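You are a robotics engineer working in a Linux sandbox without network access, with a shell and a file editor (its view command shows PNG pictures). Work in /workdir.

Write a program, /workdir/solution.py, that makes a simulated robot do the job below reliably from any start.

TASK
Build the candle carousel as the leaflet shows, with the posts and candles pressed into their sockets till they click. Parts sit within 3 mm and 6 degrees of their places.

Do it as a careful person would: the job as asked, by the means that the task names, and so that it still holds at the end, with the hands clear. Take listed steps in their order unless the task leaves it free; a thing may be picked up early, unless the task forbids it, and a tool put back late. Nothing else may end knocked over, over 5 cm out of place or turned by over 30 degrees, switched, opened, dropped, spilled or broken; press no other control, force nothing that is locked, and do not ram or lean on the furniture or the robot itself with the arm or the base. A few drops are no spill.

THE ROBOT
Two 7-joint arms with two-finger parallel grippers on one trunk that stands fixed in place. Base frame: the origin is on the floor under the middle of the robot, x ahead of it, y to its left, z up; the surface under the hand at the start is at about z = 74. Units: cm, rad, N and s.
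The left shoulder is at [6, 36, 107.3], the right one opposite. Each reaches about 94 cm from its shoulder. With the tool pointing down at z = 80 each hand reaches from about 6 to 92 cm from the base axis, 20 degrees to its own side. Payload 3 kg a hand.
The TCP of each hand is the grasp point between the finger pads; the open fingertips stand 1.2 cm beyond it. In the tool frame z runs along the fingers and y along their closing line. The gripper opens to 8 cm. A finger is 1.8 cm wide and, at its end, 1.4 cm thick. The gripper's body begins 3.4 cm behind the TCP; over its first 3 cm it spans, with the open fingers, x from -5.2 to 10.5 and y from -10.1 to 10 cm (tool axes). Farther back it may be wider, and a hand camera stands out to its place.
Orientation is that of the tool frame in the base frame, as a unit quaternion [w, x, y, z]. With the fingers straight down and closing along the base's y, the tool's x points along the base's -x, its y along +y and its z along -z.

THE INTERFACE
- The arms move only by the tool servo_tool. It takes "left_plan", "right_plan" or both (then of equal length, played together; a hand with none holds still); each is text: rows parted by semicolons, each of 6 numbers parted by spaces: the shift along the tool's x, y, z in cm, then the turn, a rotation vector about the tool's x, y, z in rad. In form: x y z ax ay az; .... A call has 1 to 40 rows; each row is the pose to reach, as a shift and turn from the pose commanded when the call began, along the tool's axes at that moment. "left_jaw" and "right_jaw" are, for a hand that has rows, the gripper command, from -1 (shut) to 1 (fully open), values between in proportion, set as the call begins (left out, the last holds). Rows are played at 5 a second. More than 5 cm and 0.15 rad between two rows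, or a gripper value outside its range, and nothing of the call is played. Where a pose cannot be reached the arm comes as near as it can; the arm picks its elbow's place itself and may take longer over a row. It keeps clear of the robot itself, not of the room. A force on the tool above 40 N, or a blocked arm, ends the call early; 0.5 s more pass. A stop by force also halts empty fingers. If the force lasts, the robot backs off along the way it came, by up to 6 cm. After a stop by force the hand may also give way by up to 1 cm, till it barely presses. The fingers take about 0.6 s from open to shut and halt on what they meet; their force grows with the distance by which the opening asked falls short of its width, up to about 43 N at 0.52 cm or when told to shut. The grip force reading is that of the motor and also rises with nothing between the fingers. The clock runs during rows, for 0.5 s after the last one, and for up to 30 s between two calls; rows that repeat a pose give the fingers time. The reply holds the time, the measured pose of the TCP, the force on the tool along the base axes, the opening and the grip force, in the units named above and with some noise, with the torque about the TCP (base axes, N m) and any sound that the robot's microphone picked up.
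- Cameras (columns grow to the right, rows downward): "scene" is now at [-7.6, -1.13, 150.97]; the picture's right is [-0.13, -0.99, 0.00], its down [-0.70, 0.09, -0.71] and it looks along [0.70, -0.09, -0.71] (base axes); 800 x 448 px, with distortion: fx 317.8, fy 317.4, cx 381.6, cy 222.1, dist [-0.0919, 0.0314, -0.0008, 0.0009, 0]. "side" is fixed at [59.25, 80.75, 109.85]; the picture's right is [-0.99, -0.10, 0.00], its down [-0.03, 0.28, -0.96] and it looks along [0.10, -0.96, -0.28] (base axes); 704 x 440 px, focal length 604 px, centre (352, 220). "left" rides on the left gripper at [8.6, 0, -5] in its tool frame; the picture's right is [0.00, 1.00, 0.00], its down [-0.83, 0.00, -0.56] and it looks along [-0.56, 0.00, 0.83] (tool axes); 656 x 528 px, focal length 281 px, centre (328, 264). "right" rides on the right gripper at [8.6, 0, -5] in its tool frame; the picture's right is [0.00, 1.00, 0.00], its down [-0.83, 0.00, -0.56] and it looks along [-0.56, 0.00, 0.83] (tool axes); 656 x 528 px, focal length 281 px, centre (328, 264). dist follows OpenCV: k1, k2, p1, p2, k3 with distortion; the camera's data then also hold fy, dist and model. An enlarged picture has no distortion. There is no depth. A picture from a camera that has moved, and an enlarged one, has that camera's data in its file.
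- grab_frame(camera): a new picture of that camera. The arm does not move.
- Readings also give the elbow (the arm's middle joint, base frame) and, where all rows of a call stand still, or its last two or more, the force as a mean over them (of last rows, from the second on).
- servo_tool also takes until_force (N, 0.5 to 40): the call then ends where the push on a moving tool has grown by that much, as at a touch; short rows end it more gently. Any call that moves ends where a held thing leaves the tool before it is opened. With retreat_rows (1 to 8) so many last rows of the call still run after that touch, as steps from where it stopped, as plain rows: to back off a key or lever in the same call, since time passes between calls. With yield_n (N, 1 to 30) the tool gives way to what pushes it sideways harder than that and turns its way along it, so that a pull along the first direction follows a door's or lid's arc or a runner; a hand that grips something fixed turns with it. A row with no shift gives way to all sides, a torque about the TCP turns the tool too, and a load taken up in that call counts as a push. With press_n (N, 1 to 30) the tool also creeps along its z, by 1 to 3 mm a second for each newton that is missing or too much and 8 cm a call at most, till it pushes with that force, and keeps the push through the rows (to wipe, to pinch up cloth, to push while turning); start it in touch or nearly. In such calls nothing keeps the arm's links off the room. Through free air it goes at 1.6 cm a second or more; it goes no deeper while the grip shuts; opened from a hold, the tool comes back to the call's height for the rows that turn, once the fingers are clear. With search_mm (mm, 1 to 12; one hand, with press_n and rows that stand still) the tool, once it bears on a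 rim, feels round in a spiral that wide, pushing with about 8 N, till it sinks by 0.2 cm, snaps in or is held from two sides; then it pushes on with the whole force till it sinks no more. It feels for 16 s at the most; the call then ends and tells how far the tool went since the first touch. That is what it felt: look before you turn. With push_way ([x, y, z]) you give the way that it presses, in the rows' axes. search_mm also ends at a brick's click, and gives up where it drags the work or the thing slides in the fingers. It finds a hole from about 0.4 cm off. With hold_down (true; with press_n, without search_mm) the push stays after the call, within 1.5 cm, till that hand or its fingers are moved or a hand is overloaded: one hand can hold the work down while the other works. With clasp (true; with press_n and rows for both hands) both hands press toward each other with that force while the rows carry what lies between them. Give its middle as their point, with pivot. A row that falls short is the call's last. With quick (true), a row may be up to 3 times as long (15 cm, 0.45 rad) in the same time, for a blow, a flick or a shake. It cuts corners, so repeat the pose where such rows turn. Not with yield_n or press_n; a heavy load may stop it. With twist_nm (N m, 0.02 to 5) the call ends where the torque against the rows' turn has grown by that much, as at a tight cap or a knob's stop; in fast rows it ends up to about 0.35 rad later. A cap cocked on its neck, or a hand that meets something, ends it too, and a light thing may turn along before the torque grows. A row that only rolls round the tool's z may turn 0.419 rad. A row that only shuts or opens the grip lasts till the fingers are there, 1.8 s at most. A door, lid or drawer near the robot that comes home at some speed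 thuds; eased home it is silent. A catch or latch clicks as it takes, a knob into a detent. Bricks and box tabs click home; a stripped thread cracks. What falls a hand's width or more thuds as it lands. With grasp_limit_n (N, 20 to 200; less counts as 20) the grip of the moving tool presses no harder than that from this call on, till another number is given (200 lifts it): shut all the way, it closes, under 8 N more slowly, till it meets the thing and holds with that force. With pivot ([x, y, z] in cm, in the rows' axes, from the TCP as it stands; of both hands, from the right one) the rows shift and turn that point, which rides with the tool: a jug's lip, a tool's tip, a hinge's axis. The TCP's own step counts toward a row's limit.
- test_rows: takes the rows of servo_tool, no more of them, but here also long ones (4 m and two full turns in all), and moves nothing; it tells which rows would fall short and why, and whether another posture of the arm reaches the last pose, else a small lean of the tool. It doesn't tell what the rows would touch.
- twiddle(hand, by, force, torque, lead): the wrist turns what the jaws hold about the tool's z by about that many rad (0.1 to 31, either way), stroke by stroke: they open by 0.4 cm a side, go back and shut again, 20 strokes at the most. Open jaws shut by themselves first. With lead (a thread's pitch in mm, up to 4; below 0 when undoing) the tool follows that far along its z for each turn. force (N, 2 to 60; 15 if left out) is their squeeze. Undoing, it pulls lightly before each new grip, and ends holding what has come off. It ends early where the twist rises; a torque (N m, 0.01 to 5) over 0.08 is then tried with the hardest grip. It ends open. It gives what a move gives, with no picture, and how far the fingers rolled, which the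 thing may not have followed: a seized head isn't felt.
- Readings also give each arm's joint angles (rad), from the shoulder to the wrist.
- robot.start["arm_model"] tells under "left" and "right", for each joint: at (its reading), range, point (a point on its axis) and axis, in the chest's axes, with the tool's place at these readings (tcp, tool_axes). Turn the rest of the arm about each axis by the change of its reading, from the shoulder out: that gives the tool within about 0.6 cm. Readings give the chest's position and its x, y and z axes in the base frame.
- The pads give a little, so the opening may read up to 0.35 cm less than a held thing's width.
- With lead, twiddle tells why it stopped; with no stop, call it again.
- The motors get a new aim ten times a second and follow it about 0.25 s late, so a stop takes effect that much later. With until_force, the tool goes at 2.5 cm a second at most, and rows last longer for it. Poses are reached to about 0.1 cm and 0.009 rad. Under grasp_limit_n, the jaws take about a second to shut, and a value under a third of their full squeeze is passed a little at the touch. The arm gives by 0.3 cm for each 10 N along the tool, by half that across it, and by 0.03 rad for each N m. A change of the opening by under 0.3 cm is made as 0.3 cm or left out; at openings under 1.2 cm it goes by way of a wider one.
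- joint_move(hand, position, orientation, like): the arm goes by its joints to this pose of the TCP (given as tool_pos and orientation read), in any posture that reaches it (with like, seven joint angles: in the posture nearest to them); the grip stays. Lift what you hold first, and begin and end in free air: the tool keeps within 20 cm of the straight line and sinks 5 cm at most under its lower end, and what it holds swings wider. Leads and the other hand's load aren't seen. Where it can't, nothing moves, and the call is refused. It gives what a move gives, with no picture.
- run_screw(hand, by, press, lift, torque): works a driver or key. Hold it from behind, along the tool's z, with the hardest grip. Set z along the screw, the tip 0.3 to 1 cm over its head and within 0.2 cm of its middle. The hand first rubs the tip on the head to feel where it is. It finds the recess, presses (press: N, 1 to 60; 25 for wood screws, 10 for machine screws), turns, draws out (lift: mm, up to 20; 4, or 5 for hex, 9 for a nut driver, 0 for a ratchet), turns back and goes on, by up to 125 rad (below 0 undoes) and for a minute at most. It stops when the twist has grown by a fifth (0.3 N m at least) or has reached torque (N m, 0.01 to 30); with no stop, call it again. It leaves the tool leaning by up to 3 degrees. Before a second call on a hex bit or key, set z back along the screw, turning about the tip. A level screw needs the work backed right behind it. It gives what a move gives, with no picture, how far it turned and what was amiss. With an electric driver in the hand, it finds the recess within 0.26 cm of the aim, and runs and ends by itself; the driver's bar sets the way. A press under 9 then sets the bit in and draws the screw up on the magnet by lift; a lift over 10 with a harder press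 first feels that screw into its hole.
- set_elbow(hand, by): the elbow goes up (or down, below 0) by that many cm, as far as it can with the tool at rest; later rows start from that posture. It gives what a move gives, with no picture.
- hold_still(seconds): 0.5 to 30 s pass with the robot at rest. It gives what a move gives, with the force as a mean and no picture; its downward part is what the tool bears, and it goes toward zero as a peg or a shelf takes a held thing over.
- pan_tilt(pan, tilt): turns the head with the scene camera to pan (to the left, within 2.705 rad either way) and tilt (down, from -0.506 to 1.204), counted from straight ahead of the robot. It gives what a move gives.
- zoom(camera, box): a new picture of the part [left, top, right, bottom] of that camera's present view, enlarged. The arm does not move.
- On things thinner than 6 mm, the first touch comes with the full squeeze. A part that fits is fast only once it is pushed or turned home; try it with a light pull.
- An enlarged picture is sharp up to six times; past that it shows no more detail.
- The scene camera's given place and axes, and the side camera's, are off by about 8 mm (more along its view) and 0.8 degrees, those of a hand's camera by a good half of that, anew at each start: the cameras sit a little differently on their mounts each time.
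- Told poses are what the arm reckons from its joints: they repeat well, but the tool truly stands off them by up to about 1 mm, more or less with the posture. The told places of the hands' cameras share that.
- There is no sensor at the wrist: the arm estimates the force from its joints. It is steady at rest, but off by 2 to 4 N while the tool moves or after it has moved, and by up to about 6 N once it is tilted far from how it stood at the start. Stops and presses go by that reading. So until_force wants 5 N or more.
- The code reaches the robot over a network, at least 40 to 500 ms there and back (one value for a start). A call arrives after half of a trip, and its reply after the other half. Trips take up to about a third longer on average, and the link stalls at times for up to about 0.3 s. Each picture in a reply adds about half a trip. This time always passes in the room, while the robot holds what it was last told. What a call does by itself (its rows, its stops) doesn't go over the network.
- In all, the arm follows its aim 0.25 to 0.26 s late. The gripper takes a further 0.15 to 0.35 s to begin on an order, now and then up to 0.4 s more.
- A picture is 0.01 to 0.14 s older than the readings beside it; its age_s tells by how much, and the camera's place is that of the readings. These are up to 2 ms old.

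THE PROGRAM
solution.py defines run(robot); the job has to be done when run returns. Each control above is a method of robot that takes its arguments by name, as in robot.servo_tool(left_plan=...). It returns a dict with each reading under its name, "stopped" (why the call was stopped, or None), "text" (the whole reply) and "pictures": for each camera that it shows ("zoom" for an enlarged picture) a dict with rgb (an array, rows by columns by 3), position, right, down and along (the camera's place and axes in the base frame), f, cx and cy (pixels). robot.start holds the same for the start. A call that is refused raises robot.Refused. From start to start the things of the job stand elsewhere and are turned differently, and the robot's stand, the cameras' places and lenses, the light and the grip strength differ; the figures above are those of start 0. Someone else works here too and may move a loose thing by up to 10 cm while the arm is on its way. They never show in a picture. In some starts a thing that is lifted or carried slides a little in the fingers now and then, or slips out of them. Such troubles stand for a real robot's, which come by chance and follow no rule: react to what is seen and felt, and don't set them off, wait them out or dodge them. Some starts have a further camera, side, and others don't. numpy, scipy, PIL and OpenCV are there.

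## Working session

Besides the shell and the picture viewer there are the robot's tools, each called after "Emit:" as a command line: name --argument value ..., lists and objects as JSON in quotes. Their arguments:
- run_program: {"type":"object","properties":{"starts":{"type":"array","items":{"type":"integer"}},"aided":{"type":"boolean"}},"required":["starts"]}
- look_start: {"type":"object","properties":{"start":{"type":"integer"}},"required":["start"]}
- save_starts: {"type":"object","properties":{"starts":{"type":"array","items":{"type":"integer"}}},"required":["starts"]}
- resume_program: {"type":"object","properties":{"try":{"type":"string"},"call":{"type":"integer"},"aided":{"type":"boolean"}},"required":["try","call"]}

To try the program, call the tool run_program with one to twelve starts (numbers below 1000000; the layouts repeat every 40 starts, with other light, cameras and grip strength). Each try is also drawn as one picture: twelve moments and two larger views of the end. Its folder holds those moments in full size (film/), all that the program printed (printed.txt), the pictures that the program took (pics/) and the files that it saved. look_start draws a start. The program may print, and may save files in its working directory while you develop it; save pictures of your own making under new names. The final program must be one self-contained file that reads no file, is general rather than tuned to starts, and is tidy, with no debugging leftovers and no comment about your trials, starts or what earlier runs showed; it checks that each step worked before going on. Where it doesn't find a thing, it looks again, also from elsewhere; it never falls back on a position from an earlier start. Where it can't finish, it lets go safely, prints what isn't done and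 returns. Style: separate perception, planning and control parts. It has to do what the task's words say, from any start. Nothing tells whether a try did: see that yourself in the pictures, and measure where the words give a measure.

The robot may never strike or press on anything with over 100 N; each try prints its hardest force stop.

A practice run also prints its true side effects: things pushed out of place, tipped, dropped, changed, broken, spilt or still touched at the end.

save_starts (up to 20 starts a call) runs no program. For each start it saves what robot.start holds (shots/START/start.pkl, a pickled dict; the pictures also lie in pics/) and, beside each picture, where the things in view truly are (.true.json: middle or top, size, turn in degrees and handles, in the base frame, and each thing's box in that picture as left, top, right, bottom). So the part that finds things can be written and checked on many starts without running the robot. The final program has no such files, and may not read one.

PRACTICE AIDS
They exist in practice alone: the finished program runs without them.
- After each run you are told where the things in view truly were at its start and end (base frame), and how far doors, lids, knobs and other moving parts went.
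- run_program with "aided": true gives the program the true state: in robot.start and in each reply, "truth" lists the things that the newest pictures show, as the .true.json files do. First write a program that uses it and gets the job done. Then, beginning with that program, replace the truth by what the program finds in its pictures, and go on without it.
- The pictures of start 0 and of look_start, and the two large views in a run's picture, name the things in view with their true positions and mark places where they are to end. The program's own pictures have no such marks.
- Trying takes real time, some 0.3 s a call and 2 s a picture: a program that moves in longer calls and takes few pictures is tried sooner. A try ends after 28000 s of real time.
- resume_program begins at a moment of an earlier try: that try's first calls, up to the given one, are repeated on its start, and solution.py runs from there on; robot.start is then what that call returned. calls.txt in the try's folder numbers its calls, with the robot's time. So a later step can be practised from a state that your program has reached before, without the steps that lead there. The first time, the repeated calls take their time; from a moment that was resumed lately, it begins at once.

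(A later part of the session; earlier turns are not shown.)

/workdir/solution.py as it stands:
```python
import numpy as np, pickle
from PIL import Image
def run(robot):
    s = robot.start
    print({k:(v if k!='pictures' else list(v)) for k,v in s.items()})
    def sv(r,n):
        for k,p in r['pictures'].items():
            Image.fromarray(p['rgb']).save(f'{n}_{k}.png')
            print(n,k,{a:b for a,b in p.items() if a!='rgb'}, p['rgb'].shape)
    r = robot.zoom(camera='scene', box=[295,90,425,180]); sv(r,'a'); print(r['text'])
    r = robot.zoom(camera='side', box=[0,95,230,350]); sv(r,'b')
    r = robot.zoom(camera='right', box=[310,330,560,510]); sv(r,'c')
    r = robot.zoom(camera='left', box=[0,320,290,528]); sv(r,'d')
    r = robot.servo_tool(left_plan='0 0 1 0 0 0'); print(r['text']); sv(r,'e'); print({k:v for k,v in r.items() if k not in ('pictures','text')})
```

View /workdir/runs/001_start0/a_zoom.png

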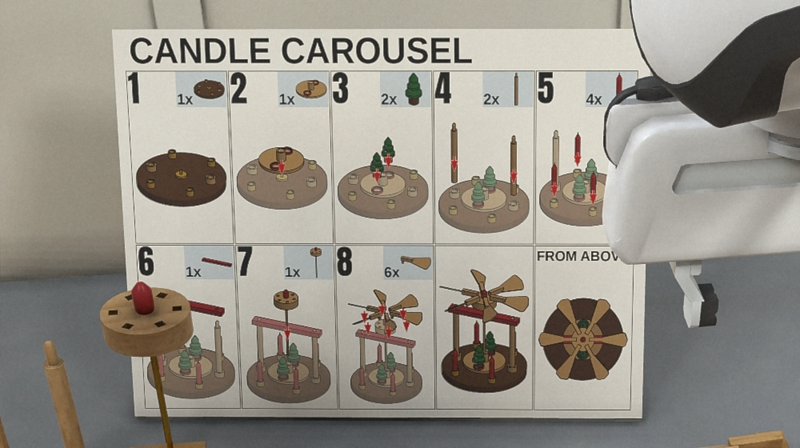

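View /workdir/runs/001_start0/b_zoom.png

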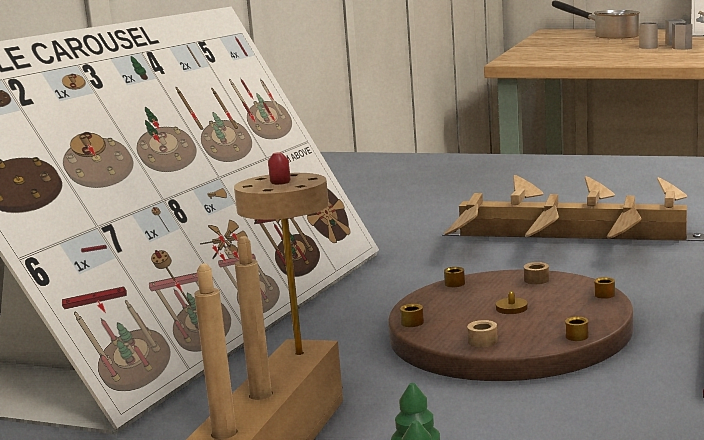

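View /workdir/runs/001_start0/c_zoom.png

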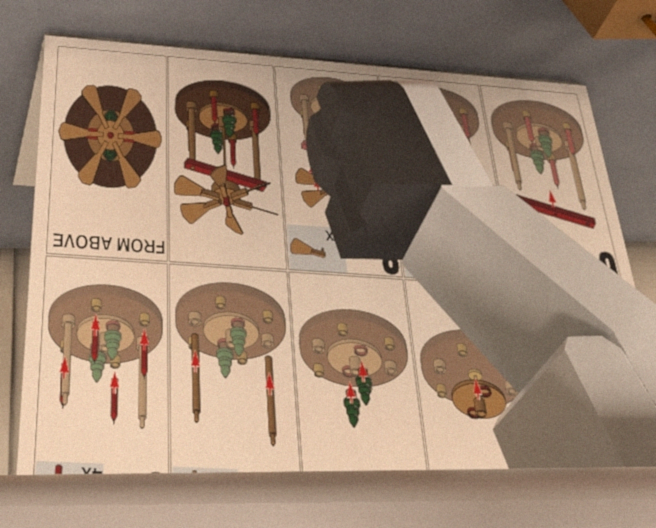

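```bash
cd /workdir; mkdir -p dev view; cat > dev/sum.py <<'EOF'
import pickle, json, glob, numpy as np
from PIL import Image
ims=[]
for s in range(20):
    st=pickle.load(open(f'shots/{s}/start.pkl','rb'))
    T={}
    for f in glob.glob(f'shots/{s}/pics/*.true.json'):
        for t in json.load(open(f))['things']:
            T[(t['name'],tuple(t['centre']))]=t
    print('---',s, list(st['pictures']), st['left_tool_pos'], st['right_tool_pos'], st['chest position'], st['head pan, tilt'], [ (k,p['rgb'].shape,round(p['f'])) for k,p in st['pictures'].items()])
    by={}
    for (n,c),t in T.items(): by.setdefault(n,[]).append(t)
    for n in sorted(by):
        print('  ',n,by[n][0]['size'],[(t['centre'],t['yaw']) for t in by[n]])
EOF
python3 dev/sum.py
```

```text
--- 0 ['scene', 'right', 'left', 'side'] [63.99, 25.16, 107.4] [63.88, -25.23, 105.3] [-0.0, 0.01, 107.31] [-0.127, 0.785] [('scene', (448, 800, 3), 318), ('right', (528, 656, 3), 281), ('left', (528, 656, 3), 281), ('side', (440, 704, 3), 604)]
   carousel base [21.6, 21.6, 3.6] [([76.7, -5.1, 75.8], -97.0)]
   carousel crossbar [18.4, 2.2, 1.2] [([58.4, -1.9, 74.6], -90.0)]
   carousel post [1.4, 1.4, 15.2] [([89.0, 24.7, 82.4], 90.0), ([89.0, 19.3, 82.4], 90.0)]
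   carousel turntable [10.8, 10.8, 3.0] [([64.8, 21.4, 75.5], -77.0)]
   fan spindle [6.2, 6.2, 19.1] [([89.1, 12.4, 84.3], -90.0)]
   fan vane [10.2, 3.8, 3.0] [([64.0, -38.1, 77.7], -90.0), ([68.4, -28.8, 77.7], 90.0), ([72.8, -38.1, 77.7], -90.0), ([77.2, -28.8, 77.7], 90.0), ([81.6, -38.1, 77.7], -90.0), ([86.0, -28.8, 77.7], 90.0)]
   small taper candle [1.2, 1.2, 7.0] [([70.2, 32.0, 78.3], 90.0), ([75.7, 32.0, 78.3], 90.0)]
   wooden fir tree [3.2, 3.2, 6.2] [([76.9, 24.6, 77.1], 103.0), ([78.5, 19.4, 77.1], 95.0)]
--- 1 ['scene', 'right', 'left', 'side'] [37.21, 64.14, 101.61] [49.09, -20.08, 99.95] [0.01, 0.02, 107.28] [-0.009, 0.744] [('scene', (448, 800, 3), 413), ('right', (528, 656, 3), 281), ('left', (528, 656, 3), 281), ('side', (440, 704, 3), 604)]
   carousel base [21.6, 21.6, 3.6] [([76.5, -7.5, 75.8], -83.0)]
   carousel crossbar [18.4, 2.2, 1.2] [([60.0, -10.7, 74.6], -98.0)]
   carousel post [1.4, 1.4, 15.2] [([89.0, 24.7, 82.4], 90.0), ([89.0, 19.3, 82.4], 90.0)]
   carousel turntable [10.8, 10.8, 3.0] [([65.7, 16.7, 75.5], -54.0)]
   fan spindle [6.2, 6.2, 19.1] [([89.1, 12.4, 84.3], -90.0)]
   fan vane [10.2, 3.8, 3.0] [([64.0, -38.1, 77.7], -90.0), ([68.4, -28.9, 77.7], 90.0), ([72.8, -38.1, 77.7], -90.0), ([77.2, -28.9, 77.7], 90.0), ([81.6, -38.1, 77.7], -90.0), ([86.0, -28.9, 77.7], 90.0)]
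   small taper candle [1.2, 1.2, 7.0] [([70.2, 32.0, 78.3], 90.0), ([75.7, 32.0, 78.3], 90.0)]
   wooden fir tree [3.2, 3.2, 6.2] [([80.3, 24.6, 77.1], 118.0), ([77.3, 14.0, 77.1], 58.0)]
--- 2 ['scene', 'right', 'left', 'side'] [62.56, 25.36, 103.75] [49.22, -26.23, 102.13] [-0.0, 0.0, 107.31] [-0.012, 0.737] [('scene', (448, 800, 3), 420), ('right', (528, 656, 3), 281), ('left', (528, 656, 3), 281), ('side', (440, 704, 3), 604)]
   carousel base [21.6, 21.6, 3.6] [([79.0, -8.7, 75.8], -86.0)]
   carousel crossbar [18.4, 2.2, 1.2] [([59.7, -16.9, 74.6], -83.0)]
   carousel post [1.4, 1.4, 15.2] [([89.0, 24.7, 82.4], 90.0), ([89.0, 19.3, 82.4], 90.0)]
   carousel turntable [10.8, 10.8, 3.0] [([65.8, 20.2, 75.5], -62.0)]
   fan spindle [6.2, 6.2, 19.1] [([89.1, 12.4, 84.3], -90.0)]
   fan vane [10.2, 3.8, 3.0] [([64.0, -38.1, 77.7], -90.0), ([68.4, -28.8, 77.7], 90.0), ([72.8, -38.1, 77.7], -90.0), ([77.2, -28.8, 77.7], 90.0), ([81.6, -38.1, 77.7], -90.0), ([86.0, -28.8, 77.7], 90.0)]
   small taper candle [1.2, 1.2, 7.0] [([70.2, 32.0, 78.3], 90.0), ([75.7, 32.0, 78.3], 90.0)]
   wooden fir tree [3.2, 3.2, 6.2] [([77.3, 23.9, 77.1], 92.0), ([81.0, 16.8, 77.1], 95.0)]
--- 3 ['scene', 'right', 'left', 'side'] [49.63, 20.07, 99.93] [60.97, -31.56, 103.04] [-0.01, -0.02, 107.33] [-0.103, 0.785] [('scene', (448, 800, 3), 382), ('right', (528, 656, 3), 281), ('left', (528, 656, 3), 281), ('side', (440, 704, 3), 572)]
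   carousel base [21.6, 21.6, 3.6] [([75.5, -8.4, 75.8], -90.0)]
   carousel crossbar [18.4, 2.2, 1.2] [([58.2, -10.4, 74.6], -97.0)]
   carousel post [1.4, 1.4, 15.2] [([89.0, 24.7, 82.4], 90.0), ([89.0, 19.3, 82.4], 90.0)]
   carousel turntable [10.8, 10.8, 3.0] [([64.4, 12.7, 75.5], -65.0)]
   fan spindle [6.2, 6.2, 19.1] [([89.1, 12.4, 84.3], -90.0)]
   fan vane [10.2, 3.8, 3.0] [([64.0, -38.1, 77.7], -90.0), ([68.4, -28.8, 77.7], 90.0), ([72.8, -38.1, 77.7], -90.0), ([77.2, -28.8, 77.7], 90.0), ([81.6, -38.1, 77.7], -90.0), ([86.0, -28.8, 77.7], 90.0)]
   small taper candle [1.2, 1.2, 7.0] [([70.2, 32.0, 78.3], 90.0), ([75.7, 32.0, 78.3], 90.0)]
   wooden fir tree [3.2, 3.2, 6.2] [([68.8, 23.3, 77.1], 100.0), ([76.1, 7.7, 77.1], 68.0)]
--- 4 ['scene', 'right', 'left', 'side'] [46.01, 72.46, 99.16] [60.11, -25.14, 108.87] [0.01, 0.02, 107.32] [-0.129, 0.806] [('scene', (448, 800, 3), 380), ('right', (528, 656, 3), 281), ('left', (528, 656, 3), 281), ('side', (440, 704, 3), 604)]
   carousel base [21.6, 21.6, 3.6] [([77.7, -7.7, 75.8], -73.0)]
   carousel crossbar [18.4, 2.2, 1.2] [([59.9, -9.0, 74.6], -90.0)]
   carousel post [1.4, 1.4, 15.2] [([89.0, 24.7, 82.4], 90.0), ([89.0, 19.3, 82.4], 90.0)]
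   carousel turntable [10.8, 10.8, 3.0] [([65.9, 18.4, 75.5], -54.0)]
   fan spindle [6.2, 6.2, 19.1] [([89.1, 12.4, 84.3], -90.0)]
   fan vane [10.2, 3.8, 3.0] [([64.0, -38.1, 77.7], -90.0), ([68.4, -28.8, 77.7], 90.0), ([72.8, -38.1, 77.7], -90.0), ([77.2, -28.8, 77.7], 90.0), ([81.6, -38.1, 77.7], -90.0), ([86.0, -28.8, 77.7], 90.0)]
   small taper candle [1.2, 1.2, 7.0] [([70.2, 32.0, 78.3], 90.0), ([75.7, 32.0, 78.3], 90.0)]
   wooden fir tree [3.2, 3.2, 6.2] [([79.8, 23.5, 77.1], 70.0), ([80.8, 16.8, 77.1], 61.0)]
--- 5 ['scene', 'right', 'left', 'side'] [64.4, 26.03, 100.4] [54.51, -18.5, 102.0] [0.02, 0.02, 107.3] [-0.005, 0.733] [('scene', (448, 800, 3), 321), ('right', (528, 656, 3), 281), ('left', (528, 656, 3), 281), ('side', (440, 704, 3), 527)]
   carousel base [21.6, 21.6, 3.6] [([76.4, -4.1, 75.8], -94.0)]
   carousel crossbar [18.4, 2.2, 1.2] [([58.8, -0.1, 74.6], -92.0)]
   carousel post [1.4, 1.4, 15.2] [([89.0, 24.7, 82.4], 90.0), ([89.0, 19.3, 82.4], 90.0)]
   carousel turntable [10.8, 10.8, 3.0] [([67.6, 16.9, 75.5], -97.0)]
   fan spindle [6.2, 6.2, 19.1] [([89.1, 12.4, 84.3], -90.0)]
   fan vane [10.2, 3.8, 3.0] [([64.0, -38.1, 77.7], -90.0), ([68.4, -28.8, 77.7], 90.0), ([72.8, -38.1, 77.7], -90.0), ([77.2, -28.8, 77.7], 90.0), ([81.6, -38.1, 77.7], -90.0), ([86.0, -28.8, 77.7], 90.0)]
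   small taper candle [1.2, 1.2, 7.0] [([70.2, 32.0, 78.3], 90.0), ([75.7, 32.0, 78.3], 90.0)]
   wooden fir tree [3.2, 3.2, 6.2] [([82.3, 23.9, 77.1], 106.0), ([79.4, 14.8, 77.1], 81.0)]
--- 6 ['scene', 'right', 'left', 'side'] [53.66, 18.6, 107.6] [62.39, -29.09, 102.67] [0.0, 0.01, 107.3] [-0.03, 0.75] [('scene', (448, 800, 3), 348), ('right', (528, 656, 3), 281), ('left', (528, 656, 3), 281), ('side', (440, 704, 3), 604)]
   carousel base [21.6, 21.6, 3.6] [([76.5, -7.9, 75.8], -81.0)]
   carousel crossbar [18.4, 2.2, 1.2] [([59.1, -6.4, 74.6], -99.0)]
   carousel post [1.4, 1.4, 15.2] [([89.0, 24.7, 82.4], 90.0), ([89.0, 19.3, 82.4], 90.0)]
   carousel turntable [10.8, 10.8, 3.0] [([66.0, 17.2, 75.5], -52.0)]
   fan spindle [6.2, 6.2, 19.1] [([89.1, 12.4, 84.3], -90.0)]
   fan vane [10.2, 3.8, 3.0] [([64.0, -38.1, 77.7], -90.0), ([68.4, -28.8, 77.7], 90.0), ([72.8, -38.1, 77.7], -90.0), ([77.2, -28.8, 77.7], 90.0), ([81.6, -38.1, 77.7], -90.0), ([86.0, -28.8, 77.7], 90.0)]
   small taper candle [1.2, 1.2, 7.0] [([70.2, 32.0, 78.3], 90.0), ([75.7, 32.0, 78.3], 90.0)]
   wooden fir tree [3.2, 3.2, 6.2] [([80.8, 20.5, 77.1], 78.0), ([79.3, 11.7, 77.1], 128.0)]
--- 7 ['scene', 'right', 'left', 'side'] [61.51, 28.42, 107.06] [46.7, -25.55, 103.12] [-0.0, -0.01, 107.31] [-0.079, 0.766] [('scene', (448, 800, 3), 297), ('right', (528, 656, 3), 281), ('left', (528, 656, 3), 281), ('side', (440, 704, 3), 604)]
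   carousel base [21.6, 21.6, 3.6] [([79.0, -7.7, 75.8], -104.0)]
   carousel crossbar [18.4, 2.2, 1.2] [([59.7, -5.7, 74.6], -97.0)]
   carousel post [1.4, 1.4, 15.2] [([89.0, 24.7, 82.4], 90.0), ([89.0, 19.3, 82.4], 90.0)]
   carousel turntable [10.8, 10.8, 3.0] [([65.7, 18.6, 75.5], -55.0)]
   fan spindle [6.2, 6.2, 19.1] [([89.1, 12.4, 84.3], -90.0)]
   fan vane [10.2, 3.8, 3.0] [([64.0, -38.1, 77.7], -90.0), ([68.4, -28.9, 77.7], 90.0), ([72.8, -38.1, 77.7], -90.0), ([77.2, -28.9, 77.7], 90.0), ([81.6, -38.1, 77.7], -90.0), ([86.0, -28.9, 77.7], 90.0)]
   small taper candle [1.2, 1.2, 7.0] [([70.2, 32.0, 78.3], 90.0), ([75.7, 32.0, 78.3], 90.0)]
   wooden fir tree [3.2, 3.2, 6.2] [([83.2, 26.2, 77.1], 82.0), ([76.9, 15.0, 77.1], 74.0)]
--- 8 ['scene', 'right', 'left', 'side'] [47.3, 23.3, 104.7] [65.92, -23.04, 103.41] [0.0, 0.01, 107.29] [-0.133, 0.791] [('scene', (448, 800, 3), 421), ('right', (528, 656, 3), 281), ('left', (528, 656, 3), 281), ('side', (440, 704, 3), 604)]
   carousel base [21.6, 21.6, 3.6] [([77.1, -8.4, 75.8], -77.0)]
   carousel crossbar [18.4, 2.2, 1.2] [([57.4, -13.5, 74.6], -88.0)]
   carousel post [1.4, 1.4, 15.2] [([89.0, 24.7, 82.4], 90.0), ([89.0, 19.3, 82.4], 90.0)]
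   carousel turntable [10.8, 10.8, 3.0] [([63.5, 16.8, 75.5], -70.0)]
   fan spindle [6.2, 6.2, 19.1] [([89.1, 12.4, 84.3], -90.0)]
   fan vane [10.2, 3.8, 3.0] [([64.0, -38.1, 77.7], -90.0), ([68.4, -28.8, 77.7], 90.0), ([72.8, -38.1, 77.7], -90.0), ([77.2, -28.8, 77.7], 90.0), ([81.6, -38.1, 77.7], -90.0), ([86.0, -28.8, 77.7], 90.0)]
   small taper candle [1.2, 1.2, 7.0] [([70.2, 32.0, 78.3], 90.0), ([75.7, 32.0, 78.3], 90.0)]
   wooden fir tree [3.2, 3.2, 6.2] [([74.6, 22.6, 77.1], 103.0), ([82.1, 14.3, 77.1], 64.0)]
--- 9 ['scene', 'right', 'left', 'side'] [57.49, 27.68, 100.72] [55.93, -28.01, 98.26] [0.0, -0.01, 107.29] [-0.291, 0.656] [('scene', (448, 800, 3), 360), ('right', (528, 656, 3), 281), ('left', (528, 656, 3), 281), ('side', (440, 704, 3), 604)]
   carousel base [21.6, 21.6, 3.6] [([80.4, -6.1, 75.8], -96.0)]
   carousel crossbar [18.4, 2.2, 1.2] [([59.0, -9.3, 74.6], -95.0)]
   carousel post [1.4, 1.4, 15.2] [([89.0, 24.7, 82.4], 90.0), ([89.0, 19.3, 82.4], 90.0)]
   carousel turntable [10.8, 10.8, 3.0] [([63.4, 15.7, 75.5], -81.0)]
   fan spindle [6.2, 6.2, 19.1] [([89.1, 12.4, 84.3], -90.0)]
   fan vane [10.2, 3.8, 3.0] [([64.0, -38.1, 77.7], -90.0), ([68.4, -28.8, 77.7], 90.0), ([72.8, -38.1, 77.7], -90.0), ([77.2, -28.8, 77.7], 90.0), ([81.6, -38.1, 77.7], -90.0), ([86.0, -28.8, 77.7], 90.0)]
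   small taper candle [1.2, 1.2, 7.0] [([70.2, 32.0, 78.3], 90.0), ([75.7, 32.0, 78.3], 90.0)]
   wooden fir tree [3.2, 3.2, 6.2] [([78.9, 25.5, 77.1], 81.0), ([79.0, 14.6, 77.1], 95.0)]
--- 10 ['scene', 'right', 'left', 'side'] [54.26, 24.76, 101.63] [48.02, -22.94, 108.71] [0.0, 0.0, 107.3] [-0.14, 0.806] [('scene', (448, 800, 3), 360), ('right', (528, 656, 3), 281), ('left', (528, 656, 3), 281), ('side', (440, 704, 3), 577)]
   carousel base [21.6, 21.6, 3.6] [([77.9, -9.8, 75.8], -83.0)]
   carousel crossbar [18.4, 2.2, 1.2] [([61.0, 1.2, 74.6], -98.0)]
   carousel post [1.4, 1.4, 15.2] [([89.0, 24.7, 82.4], 90.0), ([89.0, 19.3, 82.4], 90.0)]
   carousel turntable [10.8, 10.8, 3.0] [([65.0, 20.8, 75.5], -75.0)]
   fan spindle [6.2, 6.2, 19.1] [([89.1, 12.4, 84.3], -90.0)]
   fan vane [10.2, 3.8, 3.0] [([64.0, -38.1, 77.7], -90.0), ([68.4, -28.8, 77.7], 90.0), ([72.8, -38.1, 77.7], -90.0), ([77.2, -28.8, 77.7], 90.0), ([81.6, -38.1, 77.7], -90.0), ([86.0, -28.8, 77.7], 90.0)]
   small taper candle [1.2, 1.2, 7.0] [([70.2, 32.0, 78.3], 90.0), ([75.7, 32.0, 78.3], 90.0)]
   wooden fir tree [3.2, 3.2, 6.2] [([81.1, 21.8, 77.1], 59.0), ([71.5, 8.7, 77.1], 59.0)]
--- 11 ['scene', 'right', 'left', 'side'] [64.25, 22.04, 104.15] [58.48, -29.06, 103.31] [0.0, -0.01, 107.3] [-0.054, 0.763] [('scene', (448, 800, 3), 321), ('right', (528, 656, 3), 281), ('left', (528, 656, 3), 281), ('side', (440, 704, 3), 604)]
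   carousel base [21.6, 21.6, 3.6] [([76.6, -7.8, 75.8], -79.0)]
   carousel crossbar [18.4, 2.2, 1.2] [([57.0, -10.0, 74.6], -89.0)]
   carousel post [1.4, 1.4, 15.2] [([89.0, 24.7, 82.4], 90.0), ([89.0, 19.3, 82.4], 90.0)]
   carousel turntable [10.8, 10.8, 3.0] [([65.9, 13.4, 75.5], -87.0)]
   fan spindle [6.2, 6.2, 19.1] [([89.1, 12.4, 84.3], -90.0)]
   fan vane [10.2, 3.8, 3.0] [([64.0, -38.1, 77.7], -90.0), ([68.4, -28.9, 77.7], 90.0), ([72.8, -38.1, 77.7], -90.0), ([77.2, -28.9, 77.7], 90.0), ([81.6, -38.1, 77.7], -90.0), ([86.0, -28.9, 77.7], 90.0)]
   small taper candle [1.2, 1.2, 7.0] [([70.2, 32.0, 78.3], 90.0), ([75.7, 32.0, 78.3], 90.0)]
   wooden fir tree [3.2, 3.2, 6.2] [([79.1, 25.9, 77.1], 83.0), ([76.0, 11.6, 77.1], 90.0)]
--- 12 ['scene', 'right', 'left', 'side'] [61.38, 21.4, 99.95] [48.59, -21.95, 100.05] [0.01, -0.01, 107.3] [-0.136, 0.787] [('scene', (448, 800, 3), 338), ('right', (528, 656, 3), 281), ('left', (528, 656, 3), 281), ('side', (440, 704, 3), 604)]
   carousel base [21.6, 21.6, 3.6] [([79.5, -5.5, 75.8], -94.0)]
   carousel crossbar [18.4, 2.2, 1.2] [([58.4, -4.3, 74.6], -102.0)]
   carousel post [1.4, 1.4, 15.2] [([89.0, 24.7, 82.4], 90.0), ([89.0, 19.3, 82.4], 90.0)]
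   carousel turntable [10.8, 10.8, 3.0] [([63.5, 20.2, 75.5], -81.0)]
   fan spindle [6.2, 6.2, 19.1] [([89.1, 12.4, 84.3], -90.0)]
   fan vane [10.2, 3.8, 3.0] [([64.0, -38.1, 77.7], -90.0), ([68.4, -28.8, 77.7], 90.0), ([72.8, -38.1, 77.7], -90.0), ([77.2, -28.8, 77.7], 90.0), ([81.6, -38.1, 77.7], -90.0), ([86.0, -28.8, 77.7], 90.0)]
   small taper candle [1.2, 1.2, 7.0] [([70.2, 32.0, 78.3], 90.0), ([75.7, 32.0, 78.3], 90.0)]
   wooden fir tree [3.2, 3.2, 6.2] [([74.3, 21.2, 77.1], 67.0), ([76.3, 15.2, 77.1], 123.0)]
--- 13 ['scene', 'right', 'left', 'side'] [57.32, 18.58, 98.36] [48.44, -24.09, 107.01] [0.01, 0.0, 107.31] [-0.08, 0.749] [('scene', (448, 800, 3), 321), ('right', (528, 656, 3), 281), ('left', (528, 656, 3), 281), ('side', (440, 704, 3), 604)]
   carousel base [21.6, 21.6, 3.6] [([78.2, -7.9, 75.8], -83.0)]
   carousel crossbar [18.4, 2.2, 1.2] [([61.8, -5.4, 74.6], -97.0)]
   carousel post [1.4, 1.4, 15.2] [([89.0, 24.7, 82.4], 90.0), ([89.0, 19.3, 82.4], 90.0)]
   carousel turntable [10.8, 10.8, 3.0] [([64.2, 17.4, 75.5], -71.0)]
   fan spindle [6.2, 6.2, 19.1] [([89.1, 12.4, 84.3], -90.0)]
   fan vane [10.2, 3.8, 3.0] [([64.0, -38.1, 77.7], -90.0), ([68.4, -28.8, 77.7], 90.0), ([72.8, -38.1, 77.7], -90.0), ([77.2, -28.8, 77.7], 90.0), ([81.6, -38.1, 77.7], -90.0), ([86.0, -28.8, 77.7], 90.0)]
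   small taper candle [1.2, 1.2, 7.0] [([70.2, 32.0, 78.3], 90.0), ([75.7, 32.0, 78.3], 90.0)]
   wooden fir tree [3.2, 3.2, 6.2] [([74.5, 24.5, 77.1], 87.0), ([75.4, 11.9, 77.1], 121.0)]
--- 14 ['scene', 'right', 'left', 'side'] [56.88, 21.92, 107.29] [57.71, -29.31, 107.62] [-0.01, -0.01, 107.3] [-0.033, 0.745] [('scene', (448, 800, 3), 366), ('right', (528, 656, 3), 281), ('left', (528, 656, 3), 281), ('side', (440, 704, 3), 564)]
   carousel base [21.6, 21.6, 3.6] [([80.3, -6.2, 75.8], -108.0)]
   carousel crossbar [18.4, 2.2, 1.2] [([60.7, 0.2, 74.6], -105.0)]
   carousel post [1.4, 1.4, 15.2] [([89.0, 24.7, 82.4], 90.0), ([89.0, 19.3, 82.4], 90.0)]
   carousel turntable [10.8, 10.8, 3.0] [([64.1, 21.6, 75.5], -82.0)]
   fan spindle [6.2, 6.2, 19.1] [([89.1, 12.4, 84.3], -90.0)]
   fan vane [10.2, 3.8, 3.0] [([64.0, -38.1, 77.7], -90.0), ([68.4, -28.8, 77.7], 90.0), ([72.8, -38.1, 77.7], -90.0), ([77.2, -28.8, 77.7], 90.0), ([81.6, -38.1, 77.7], -90.0), ([86.0, -28.8, 77.7], 90.0)]
   small taper candle [1.2, 1.2, 7.0] [([70.2, 32.0, 78.3], 90.0), ([75.7, 32.0, 78.3], 90.0)]
   wooden fir tree [3.2, 3.2, 6.2] [([70.6, 11.7, 77.1], 122.0), ([77.9, 16.0, 77.1], 78.0)]
--- 15 ['scene', 'right', 'left', 'side'] [49.79, 23.11, 107.72] [60.88, -30.27, 107.04] [0.02, -0.01, 107.29] [-0.073, 0.747] [('scene', (448, 800, 3), 418), ('right', (528, 656, 3), 281), ('left', (528, 656, 3), 281), ('side', (440, 704, 3), 604)]
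   carousel base [21.6, 21.6, 3.6] [([78.2, -9.7, 75.8], -85.0)]
   carousel crossbar [18.4, 2.2, 1.2] [([61.4, -5.9, 74.6], -94.0)]
   carousel post [1.4, 1.4, 15.2] [([89.0, 24.7, 82.4], 90.0), ([89.0, 19.3, 82.4], 90.0)]
   carousel turntable [10.8, 10.8, 3.0] [([63.9, 13.9, 75.5], -68.0)]
   fan spindle [6.2, 6.2, 19.1] [([89.1, 12.4, 84.3], -90.0)]
   fan vane [10.2, 3.8, 3.0] [([64.0, -38.1, 77.7], -90.0), ([68.4, -28.8, 77.7], 90.0), ([72.8, -38.1, 77.7], -90.0), ([77.2, -28.8, 77.7], 90.0), ([81.6, -38.1, 77.7], -90.0), ([86.0, -28.8, 77.7], 90.0)]
   small taper candle [1.2, 1.2, 7.0] [([70.2, 32.0, 78.3], 90.0), ([75.7, 32.0, 78.3], 90.0)]
   wooden fir tree [3.2, 3.2, 6.2] [([82.9, 21.7, 77.1], 100.0), ([79.7, 10.7, 77.1], 62.0)]
--- 16 ['scene', 'right', 'left', 'side'] [46.42, 72.04, 98.57] [44.86, -73.68, 99.35] [0.0, 0.0, 107.31] [-0.113, 0.757] [('scene', (448, 800, 3), 306), ('right', (528, 656, 3), 281), ('left', (528, 656, 3), 281), ('side', (440, 704, 3), 604)]
   carousel base [21.6, 21.6, 3.6] [([77.1, -8.6, 75.8], -84.0)]
   carousel crossbar [18.4, 2.2, 1.2] [([59.9, -11.4, 74.6], -74.0)]
   carousel post [1.4, 1.4, 15.2] [([89.0, 24.7, 82.4], 90.0), ([89.0, 19.3, 82.4], 90.0)]
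   carousel turntable [10.8, 10.8, 3.0] [([67.2, 20.2, 75.5], -88.0)]
   fan spindle [6.2, 6.2, 19.1] [([89.1, 12.4, 84.3], -90.0)]
   fan vane [10.2, 3.8, 3.0] [([64.0, -38.1, 77.7], -90.0), ([68.4, -28.9, 77.7], 90.0), ([72.8, -38.1, 77.7], -90.0), ([77.2, -28.9, 77.7], 90.0), ([81.6, -38.1, 77.7], -90.0), ([86.0, -28.9, 77.7], 90.0)]
   small taper candle [1.2, 1.2, 7.0] [([70.2, 32.0, 78.3], 90.0), ([75.7, 32.0, 78.3], 90.0)]
   wooden fir tree [3.2, 3.2, 6.2] [([78.3, 24.8, 77.1], 78.0), ([64.3, 10.9, 77.1], 60.0)]
--- 17 ['scene', 'right', 'left', 'side'] [48.29, 20.19, 108.76] [57.56, -26.9, 101.82] [0.01, 0.01, 107.29] [-0.019, 0.756] [('scene', (448, 800, 3), 405), ('right', (528, 656, 3), 281), ('left', (528, 656, 3), 281), ('side', (440, 704, 3), 604)]
   carousel base [21.6, 21.6, 3.6] [([80.1, -8.9, 75.8], -104.0)]
   carousel crossbar [18.4, 2.2, 1.2] [([60.9, -10.1, 74.6], -112.0)]
   carousel post [1.4, 1.4, 15.2] [([89.0, 24.7, 82.4], 90.0), ([89.0, 19.3, 82.4], 90.0)]
   carousel turntable [10.8, 10.8, 3.0] [([65.1, 17.1, 75.5], -63.0)]
   fan spindle [6.2, 6.2, 19.1] [([89.1, 12.4, 84.3], -90.0)]
   fan vane [10.2, 3.8, 3.0] [([64.0, -38.1, 77.7], -90.0), ([68.4, -28.8, 77.7], 90.0), ([72.8, -38.1, 77.7], -90.0), ([77.2, -28.8, 77.7], 90.0), ([81.6, -38.1, 77.7], -90.0), ([86.0, -28.8, 77.7], 90.0)]
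   small taper candle [1.2, 1.2, 7.0] [([70.2, 32.0, 78.3], 90.0), ([75.7, 32.0, 78.3], 90.0)]
   wooden fir tree [3.2, 3.2, 6.2] [([79.0, 21.6, 77.1], 71.0), ([78.7, 11.9, 77.1], 67.0)]
--- 18 ['scene', 'right', 'left', 'side'] [37.5, 63.76, 106.83] [50.53, -17.67, 104.26] [0.01, 0.01, 107.3] [-0.031, 0.728] [('scene', (448, 800, 3), 299), ('right', (528, 656, 3), 281), ('left', (528, 656, 3), 281), ('side', (440, 704, 3), 604)]
   carousel base [21.6, 21.6, 3.6] [([77.9, -8.6, 75.8], -89.0)]
   carousel crossbar [18.4, 2.2, 1.2] [([60.9, -14.5, 74.6], -109.0)]
   carousel post [1.4, 1.4, 15.2] [([89.0, 24.7, 82.4], 90.0), ([89.0, 19.3, 82.4], 90.0)]
   carousel turntable [10.8, 10.8, 3.0] [([64.2, 21.2, 75.5], -77.0)]
   fan spindle [6.2, 6.2, 19.1] [([89.1, 12.4, 84.3], -90.0)]
   fan vane [10.2, 3.8, 3.0] [([64.0, -38.1, 77.7], -90.0), ([68.4, -28.9, 77.7], 90.0), ([72.8, -38.1, 77.7], -90.0), ([77.2, -28.9, 77.7], 90.0), ([81.6, -38.1, 77.7], -90.0), ([86.0, -28.9, 77.7], 90.0)]
   small taper candle [1.2, 1.2, 7.0] [([70.2, 32.0, 78.3], 90.0), ([75.7, 32.0, 78.3], 90.0)]
   wooden fir tree [3.2, 3.2, 6.2] [([82.6, 26.8, 77.1], 90.0), ([82.3, 18.5, 77.1], 107.0)]
--- 19 ['scene', 'right', 'left', 'side'] [37.26, 64.02, 104.8] [44.88, -73.64, 98.39] [-0.01, -0.02, 107.3] [-0.061, 0.761] [('scene', (448, 800, 3), 380), ('right', (528, 656, 3), 281), ('left', (528, 656, 3), 281), ('side', (440, 704, 3), 604)]
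   carousel base [21.6, 21.6, 3.6] [([80.8, -7.6, 75.8], -77.0)]
   carousel crossbar [18.4, 2.2, 1.2] [([64.5, -12.9, 74.6], -90.0)]
   carousel post [1.4, 1.4, 15.2] [([89.0, 24.7, 82.4], 90.0), ([89.0, 19.3, 82.4], 90.0)]
   carousel turntable [10.8, 10.8, 3.0] [([63.6, 21.8, 75.5], -83.0)]
   fan spindle [6.2, 6.2, 19.1] [([89.1, 12.4, 84.3], -90.0)]
   fan vane [10.2, 3.8, 3.0] [([64.0, -38.1, 77.7], -90.0), ([68.4, -28.9, 77.7], 90.0), ([72.8, -38.1, 77.7], -90.0), ([77.2, -28.9, 77.7], 90.0), ([81.6, -38.1, 77.7], -90.0), ([86.0, -28.9, 77.7], 90.0)]
   small taper candle [1.2, 1.2, 7.0] [([70.2, 32.0, 78.3], 90.0), ([75.7, 32.0, 78.3], 90.0)]
   wooden fir tree [3.2, 3.2, 6.2] [([76.2, 24.7, 77.1], 57.0), ([73.0, 9.4, 77.1], 69.0)]
```

```bash
cd /workdir; cat > dev/mont.py <<'EOF'
import pickle, numpy as np, sys
from PIL import Image
ims=[]
for s in range(20):
    st=pickle.load(open(f'shots/{s}/start.pkl','rb'))
    p=st['pictures']['scene']
    # crop around table centre
    X=np.array([75,-3,76.])-p['position']
    u=p['cx']+p['f']*(X@p['right'])/(X@p['along']); v=p['cy']+p['f']*(X@p['down'])/(X@p['along'])
    k=p['f']/318
    im=Image.fromarray(p['rgb']).crop((int(u-190*k),int(v-125*k),int(u+190*k),int(v+85*k))).resize((494,273),Image.LANCZOS)
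    ims.append(im)
M=Image.new('RGB',(494*4,273*5))
for i,im in enumerate(ims): M.paste(im,((i%4)*494,(i//4)*273))
M.save('view/mont.png')
EOF
python3 dev/mont.py
```

```text
(no output)
```

View /workdir/view/mont.png

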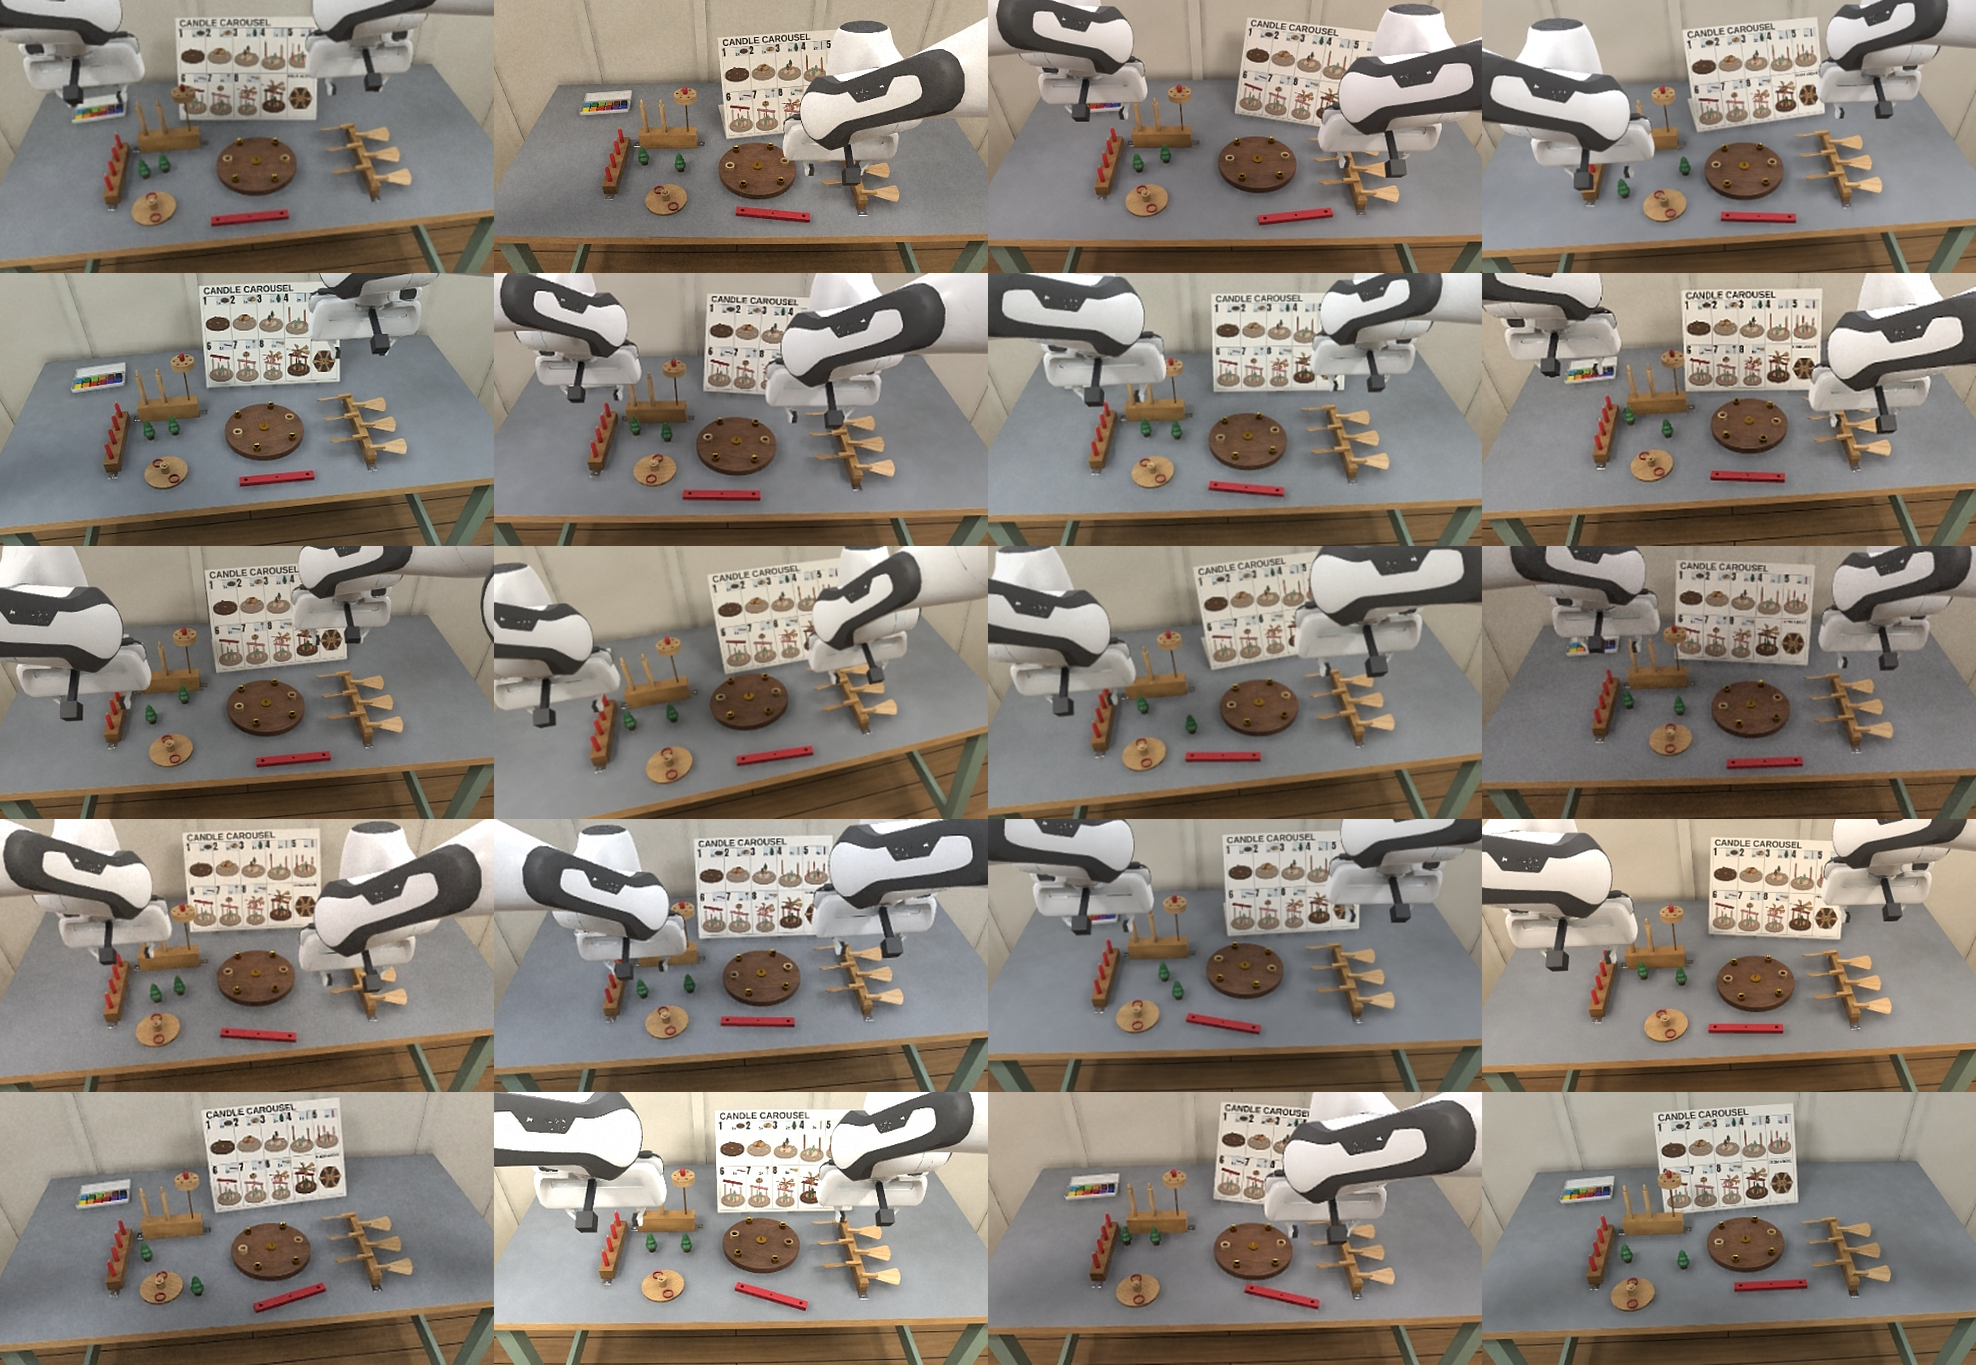

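```bash
cd /workdir; cat > dev/lib0.py <<'EOF'
import numpy as np, pickle, math
from scipy.spatial.transform import Rotation as Rot
from PIL import Image
def quatR(q): return Rot.from_quat([q[1],q[2],q[3],q[0]]).as_matrix()
def Rq(R):
    q=Rot.from_matrix(R).as_quat(); return [q[3],q[0],q[1],q[2]]
def toolR(yaw=0,tilt=0,roll=0):
    """heading yaw (deg), fingers tilted forward by tilt from straight down, roll about the fingers"""
    R0=np.diag([-1.,1,-1])
    return Rot.from_euler('z',yaw,degrees=True).as_matrix()@Rot.from_euler('y',-tilt,degrees=True).as_matrix()@R0@Rot.from_euler('z',roll,degrees=True).as_matrix()
class B:
    def __init__(s,robot):
        s.r=robot; s.last=robot.start; s.n=0; s.log=[]
    def pose(s,h): return np.array(s.last[h+'_tool_pos']),quatR(s.last[h+'_orientation'])
    def call(s,name,**k):
        r=getattr(s.r,name)(**k)
        if 'left_tool_pos' in r: s.last=r
        return r
    def move(s,h,p,R=None,step=3.0,astep=0.12,jaw=None,hold=1,**k):
        p0,R0=s.pose(h); R=R0 if R is None else R
        d=R0.T@(np.array(p,float)-p0); w=Rot.from_matrix(R0.T@R).as_rotvec()
        n=max(1,math.ceil(np.linalg.norm(d)/step),math.ceil(np.linalg.norm(w)/astep))
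        n=min(n,40-hold)
        rows=[np.r_[d,w]*(i+1)/n for i in range(n)]; rows+=[rows[-1]]*hold
        a={h+'_plan':';'.join(' '.join('%.4f'%v for v in r) for r in rows)}
        if jaw is not None: a[h+'_jaw']=jaw
        r=s.call('servo_tool',**a,**k)
        p1,R1=s.pose(h)
        print('move',h,np.round(p,2),'err',np.round(p1-p,2),np.round(np.degrees(Rot.from_matrix(R1@R.T).as_rotvec()),2),'F',r[h+'_ft_force'],'gap',r[h+'_finger_gap'],'stop',r['stopped'],'t',r['t'])
        ex=[l for l in r['text'].split('\n') if not l.startswith(('t:','left_','right_','chest','head','left joints','right joints'))]
        if ex: print('   TEXT',ex)
        return r
    def keep(s,p,h,name):
        Image.fromarray(p['rgb']).save(name+'.png')
        pickle.dump(dict(p,tool=s.pose(h) if h in('left','right') else None,cam=h),open(name+'.pkl','wb'))
    def grab(s,h,name):
        r=s.call('grab_frame',camera=h); p=r['pictures'][h]; s.keep(p,h,name); return p
    def zoom(s,h,X,rad,name):
        if h in('left','right'):
            p0,R0=s.pose(h); c=p0+R0@np.array([8.65,0,-5.07]); al=R0@np.array([-.5635,0,.8261]); dn=R0@np.array([-.8261,0,-.5635]); rt=R0[:,1]
            f,cx,cy,W,H=280.6,328,264,656,528
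        else:
            P=s.r.start['pictures'][h]; c,al,dn,rt,f,cx,cy=[P[k] for k in('position','along','down','right','f','cx','cy')]; H,W=P['rgb'].shape[:2]
        v=np.array(X)-c; z=v@al; u=cx+f*(v@rt)/z; w=cy+f*(v@dn)/z; hh=f*rad/z; hw=hh*W/H
        u=np.clip(u,hw,W-hw); w=np.clip(w,hh,H-hh)
        r=s.call('zoom',camera=h,box=[float(u-hw),float(w-hh),float(u+hw),float(w+hh)]); p=r['pictures']['zoom']; s.keep(p,h,name); return p
    def look(s,h,X,dist,yaw,tilt,roll=0):
        R=toolR(yaw,tilt,roll); al=R@np.array([-.5635,0,.8261]); p=np.array(X)-al*dist-R@np.array([8.65,0,-5.07])
        return s.move(h,p,R)
EOF
cat > dev/e1.py <<'EOF'
def run(robot):
    b=B(robot)
    # base from the right hand
    X=[76.7,-5.1,76]
    b.look('right',X,27,20,0); b.grab('right','base_a'); b.zoom('right',X,11.5,'base_az')
    b.look('right',X,27,20,-25); b.zoom('right',X,12,'base_bz')
    b.zoom('right',[76.7,-5.1,77],3,'pin_b')
    b.zoom('right',[75.8,-13,77],3,'sock_b')
    b.zoom('right',[69,-8.5,77],3,'csock_b')
    X=[58.4,-1.9,75]
    b.look('right',X,25,0,-30); b.zoom('right',X,9,'bar_a')
    # vanes
    X=[68,-33.5,77.5]
    b.look('right',X,24,0,-30); b.grab('right','vane_a'); b.zoom('right',X,9,'vane_az')
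    X=[64,-36,77.5]
    b.look('right',X,24,0,15); b.zoom('right',X,6,'vane_bz')
    b.move('right',[50,-36,90],toolR(0,40)); b.move('right',[52,-36,82],toolR(0,45)); b.zoom('right',X,6,'vane_cz'); b.zoom('right',[68.4,-31,77.5],6,'vane_dz')
    b.move('right',[55,-36,105],toolR(0,0))
    # turntable
    X=[64.8,21.4,75.5]
    b.look('left',X,22,0,-30); b.zoom('left',X,6.5,'tt_a')
    b.look('left',X,22,0,15); b.zoom('left',X,6,'tt_b'); b.zoom('left',[77.7,22,77],5,'tree_b')
    b.look('left',[70.2,32,79],22,-30,20); b.zoom('left',[70.2,32,79],5,'candle_b')
    X=[89.1,12.4,91]
    b.move('left',[70,20,104],toolR(-15,0))
    b.look('left',X,24,-15,0); b.zoom('left',X,4.5,'hub_a')
    b.look('left',X,24,-15,45); b.zoom('left',X,4.5,'hub_b'); b.zoom('left',[89,22,88],4.5,'post_b'); b.grab('left','rack_b')
    b.zoom('side',[76.7,-5.1,77],8,'base_side')
EOF
cat dev/lib0.py dev/e1.py > solution.py
```

```text
(no output)
```

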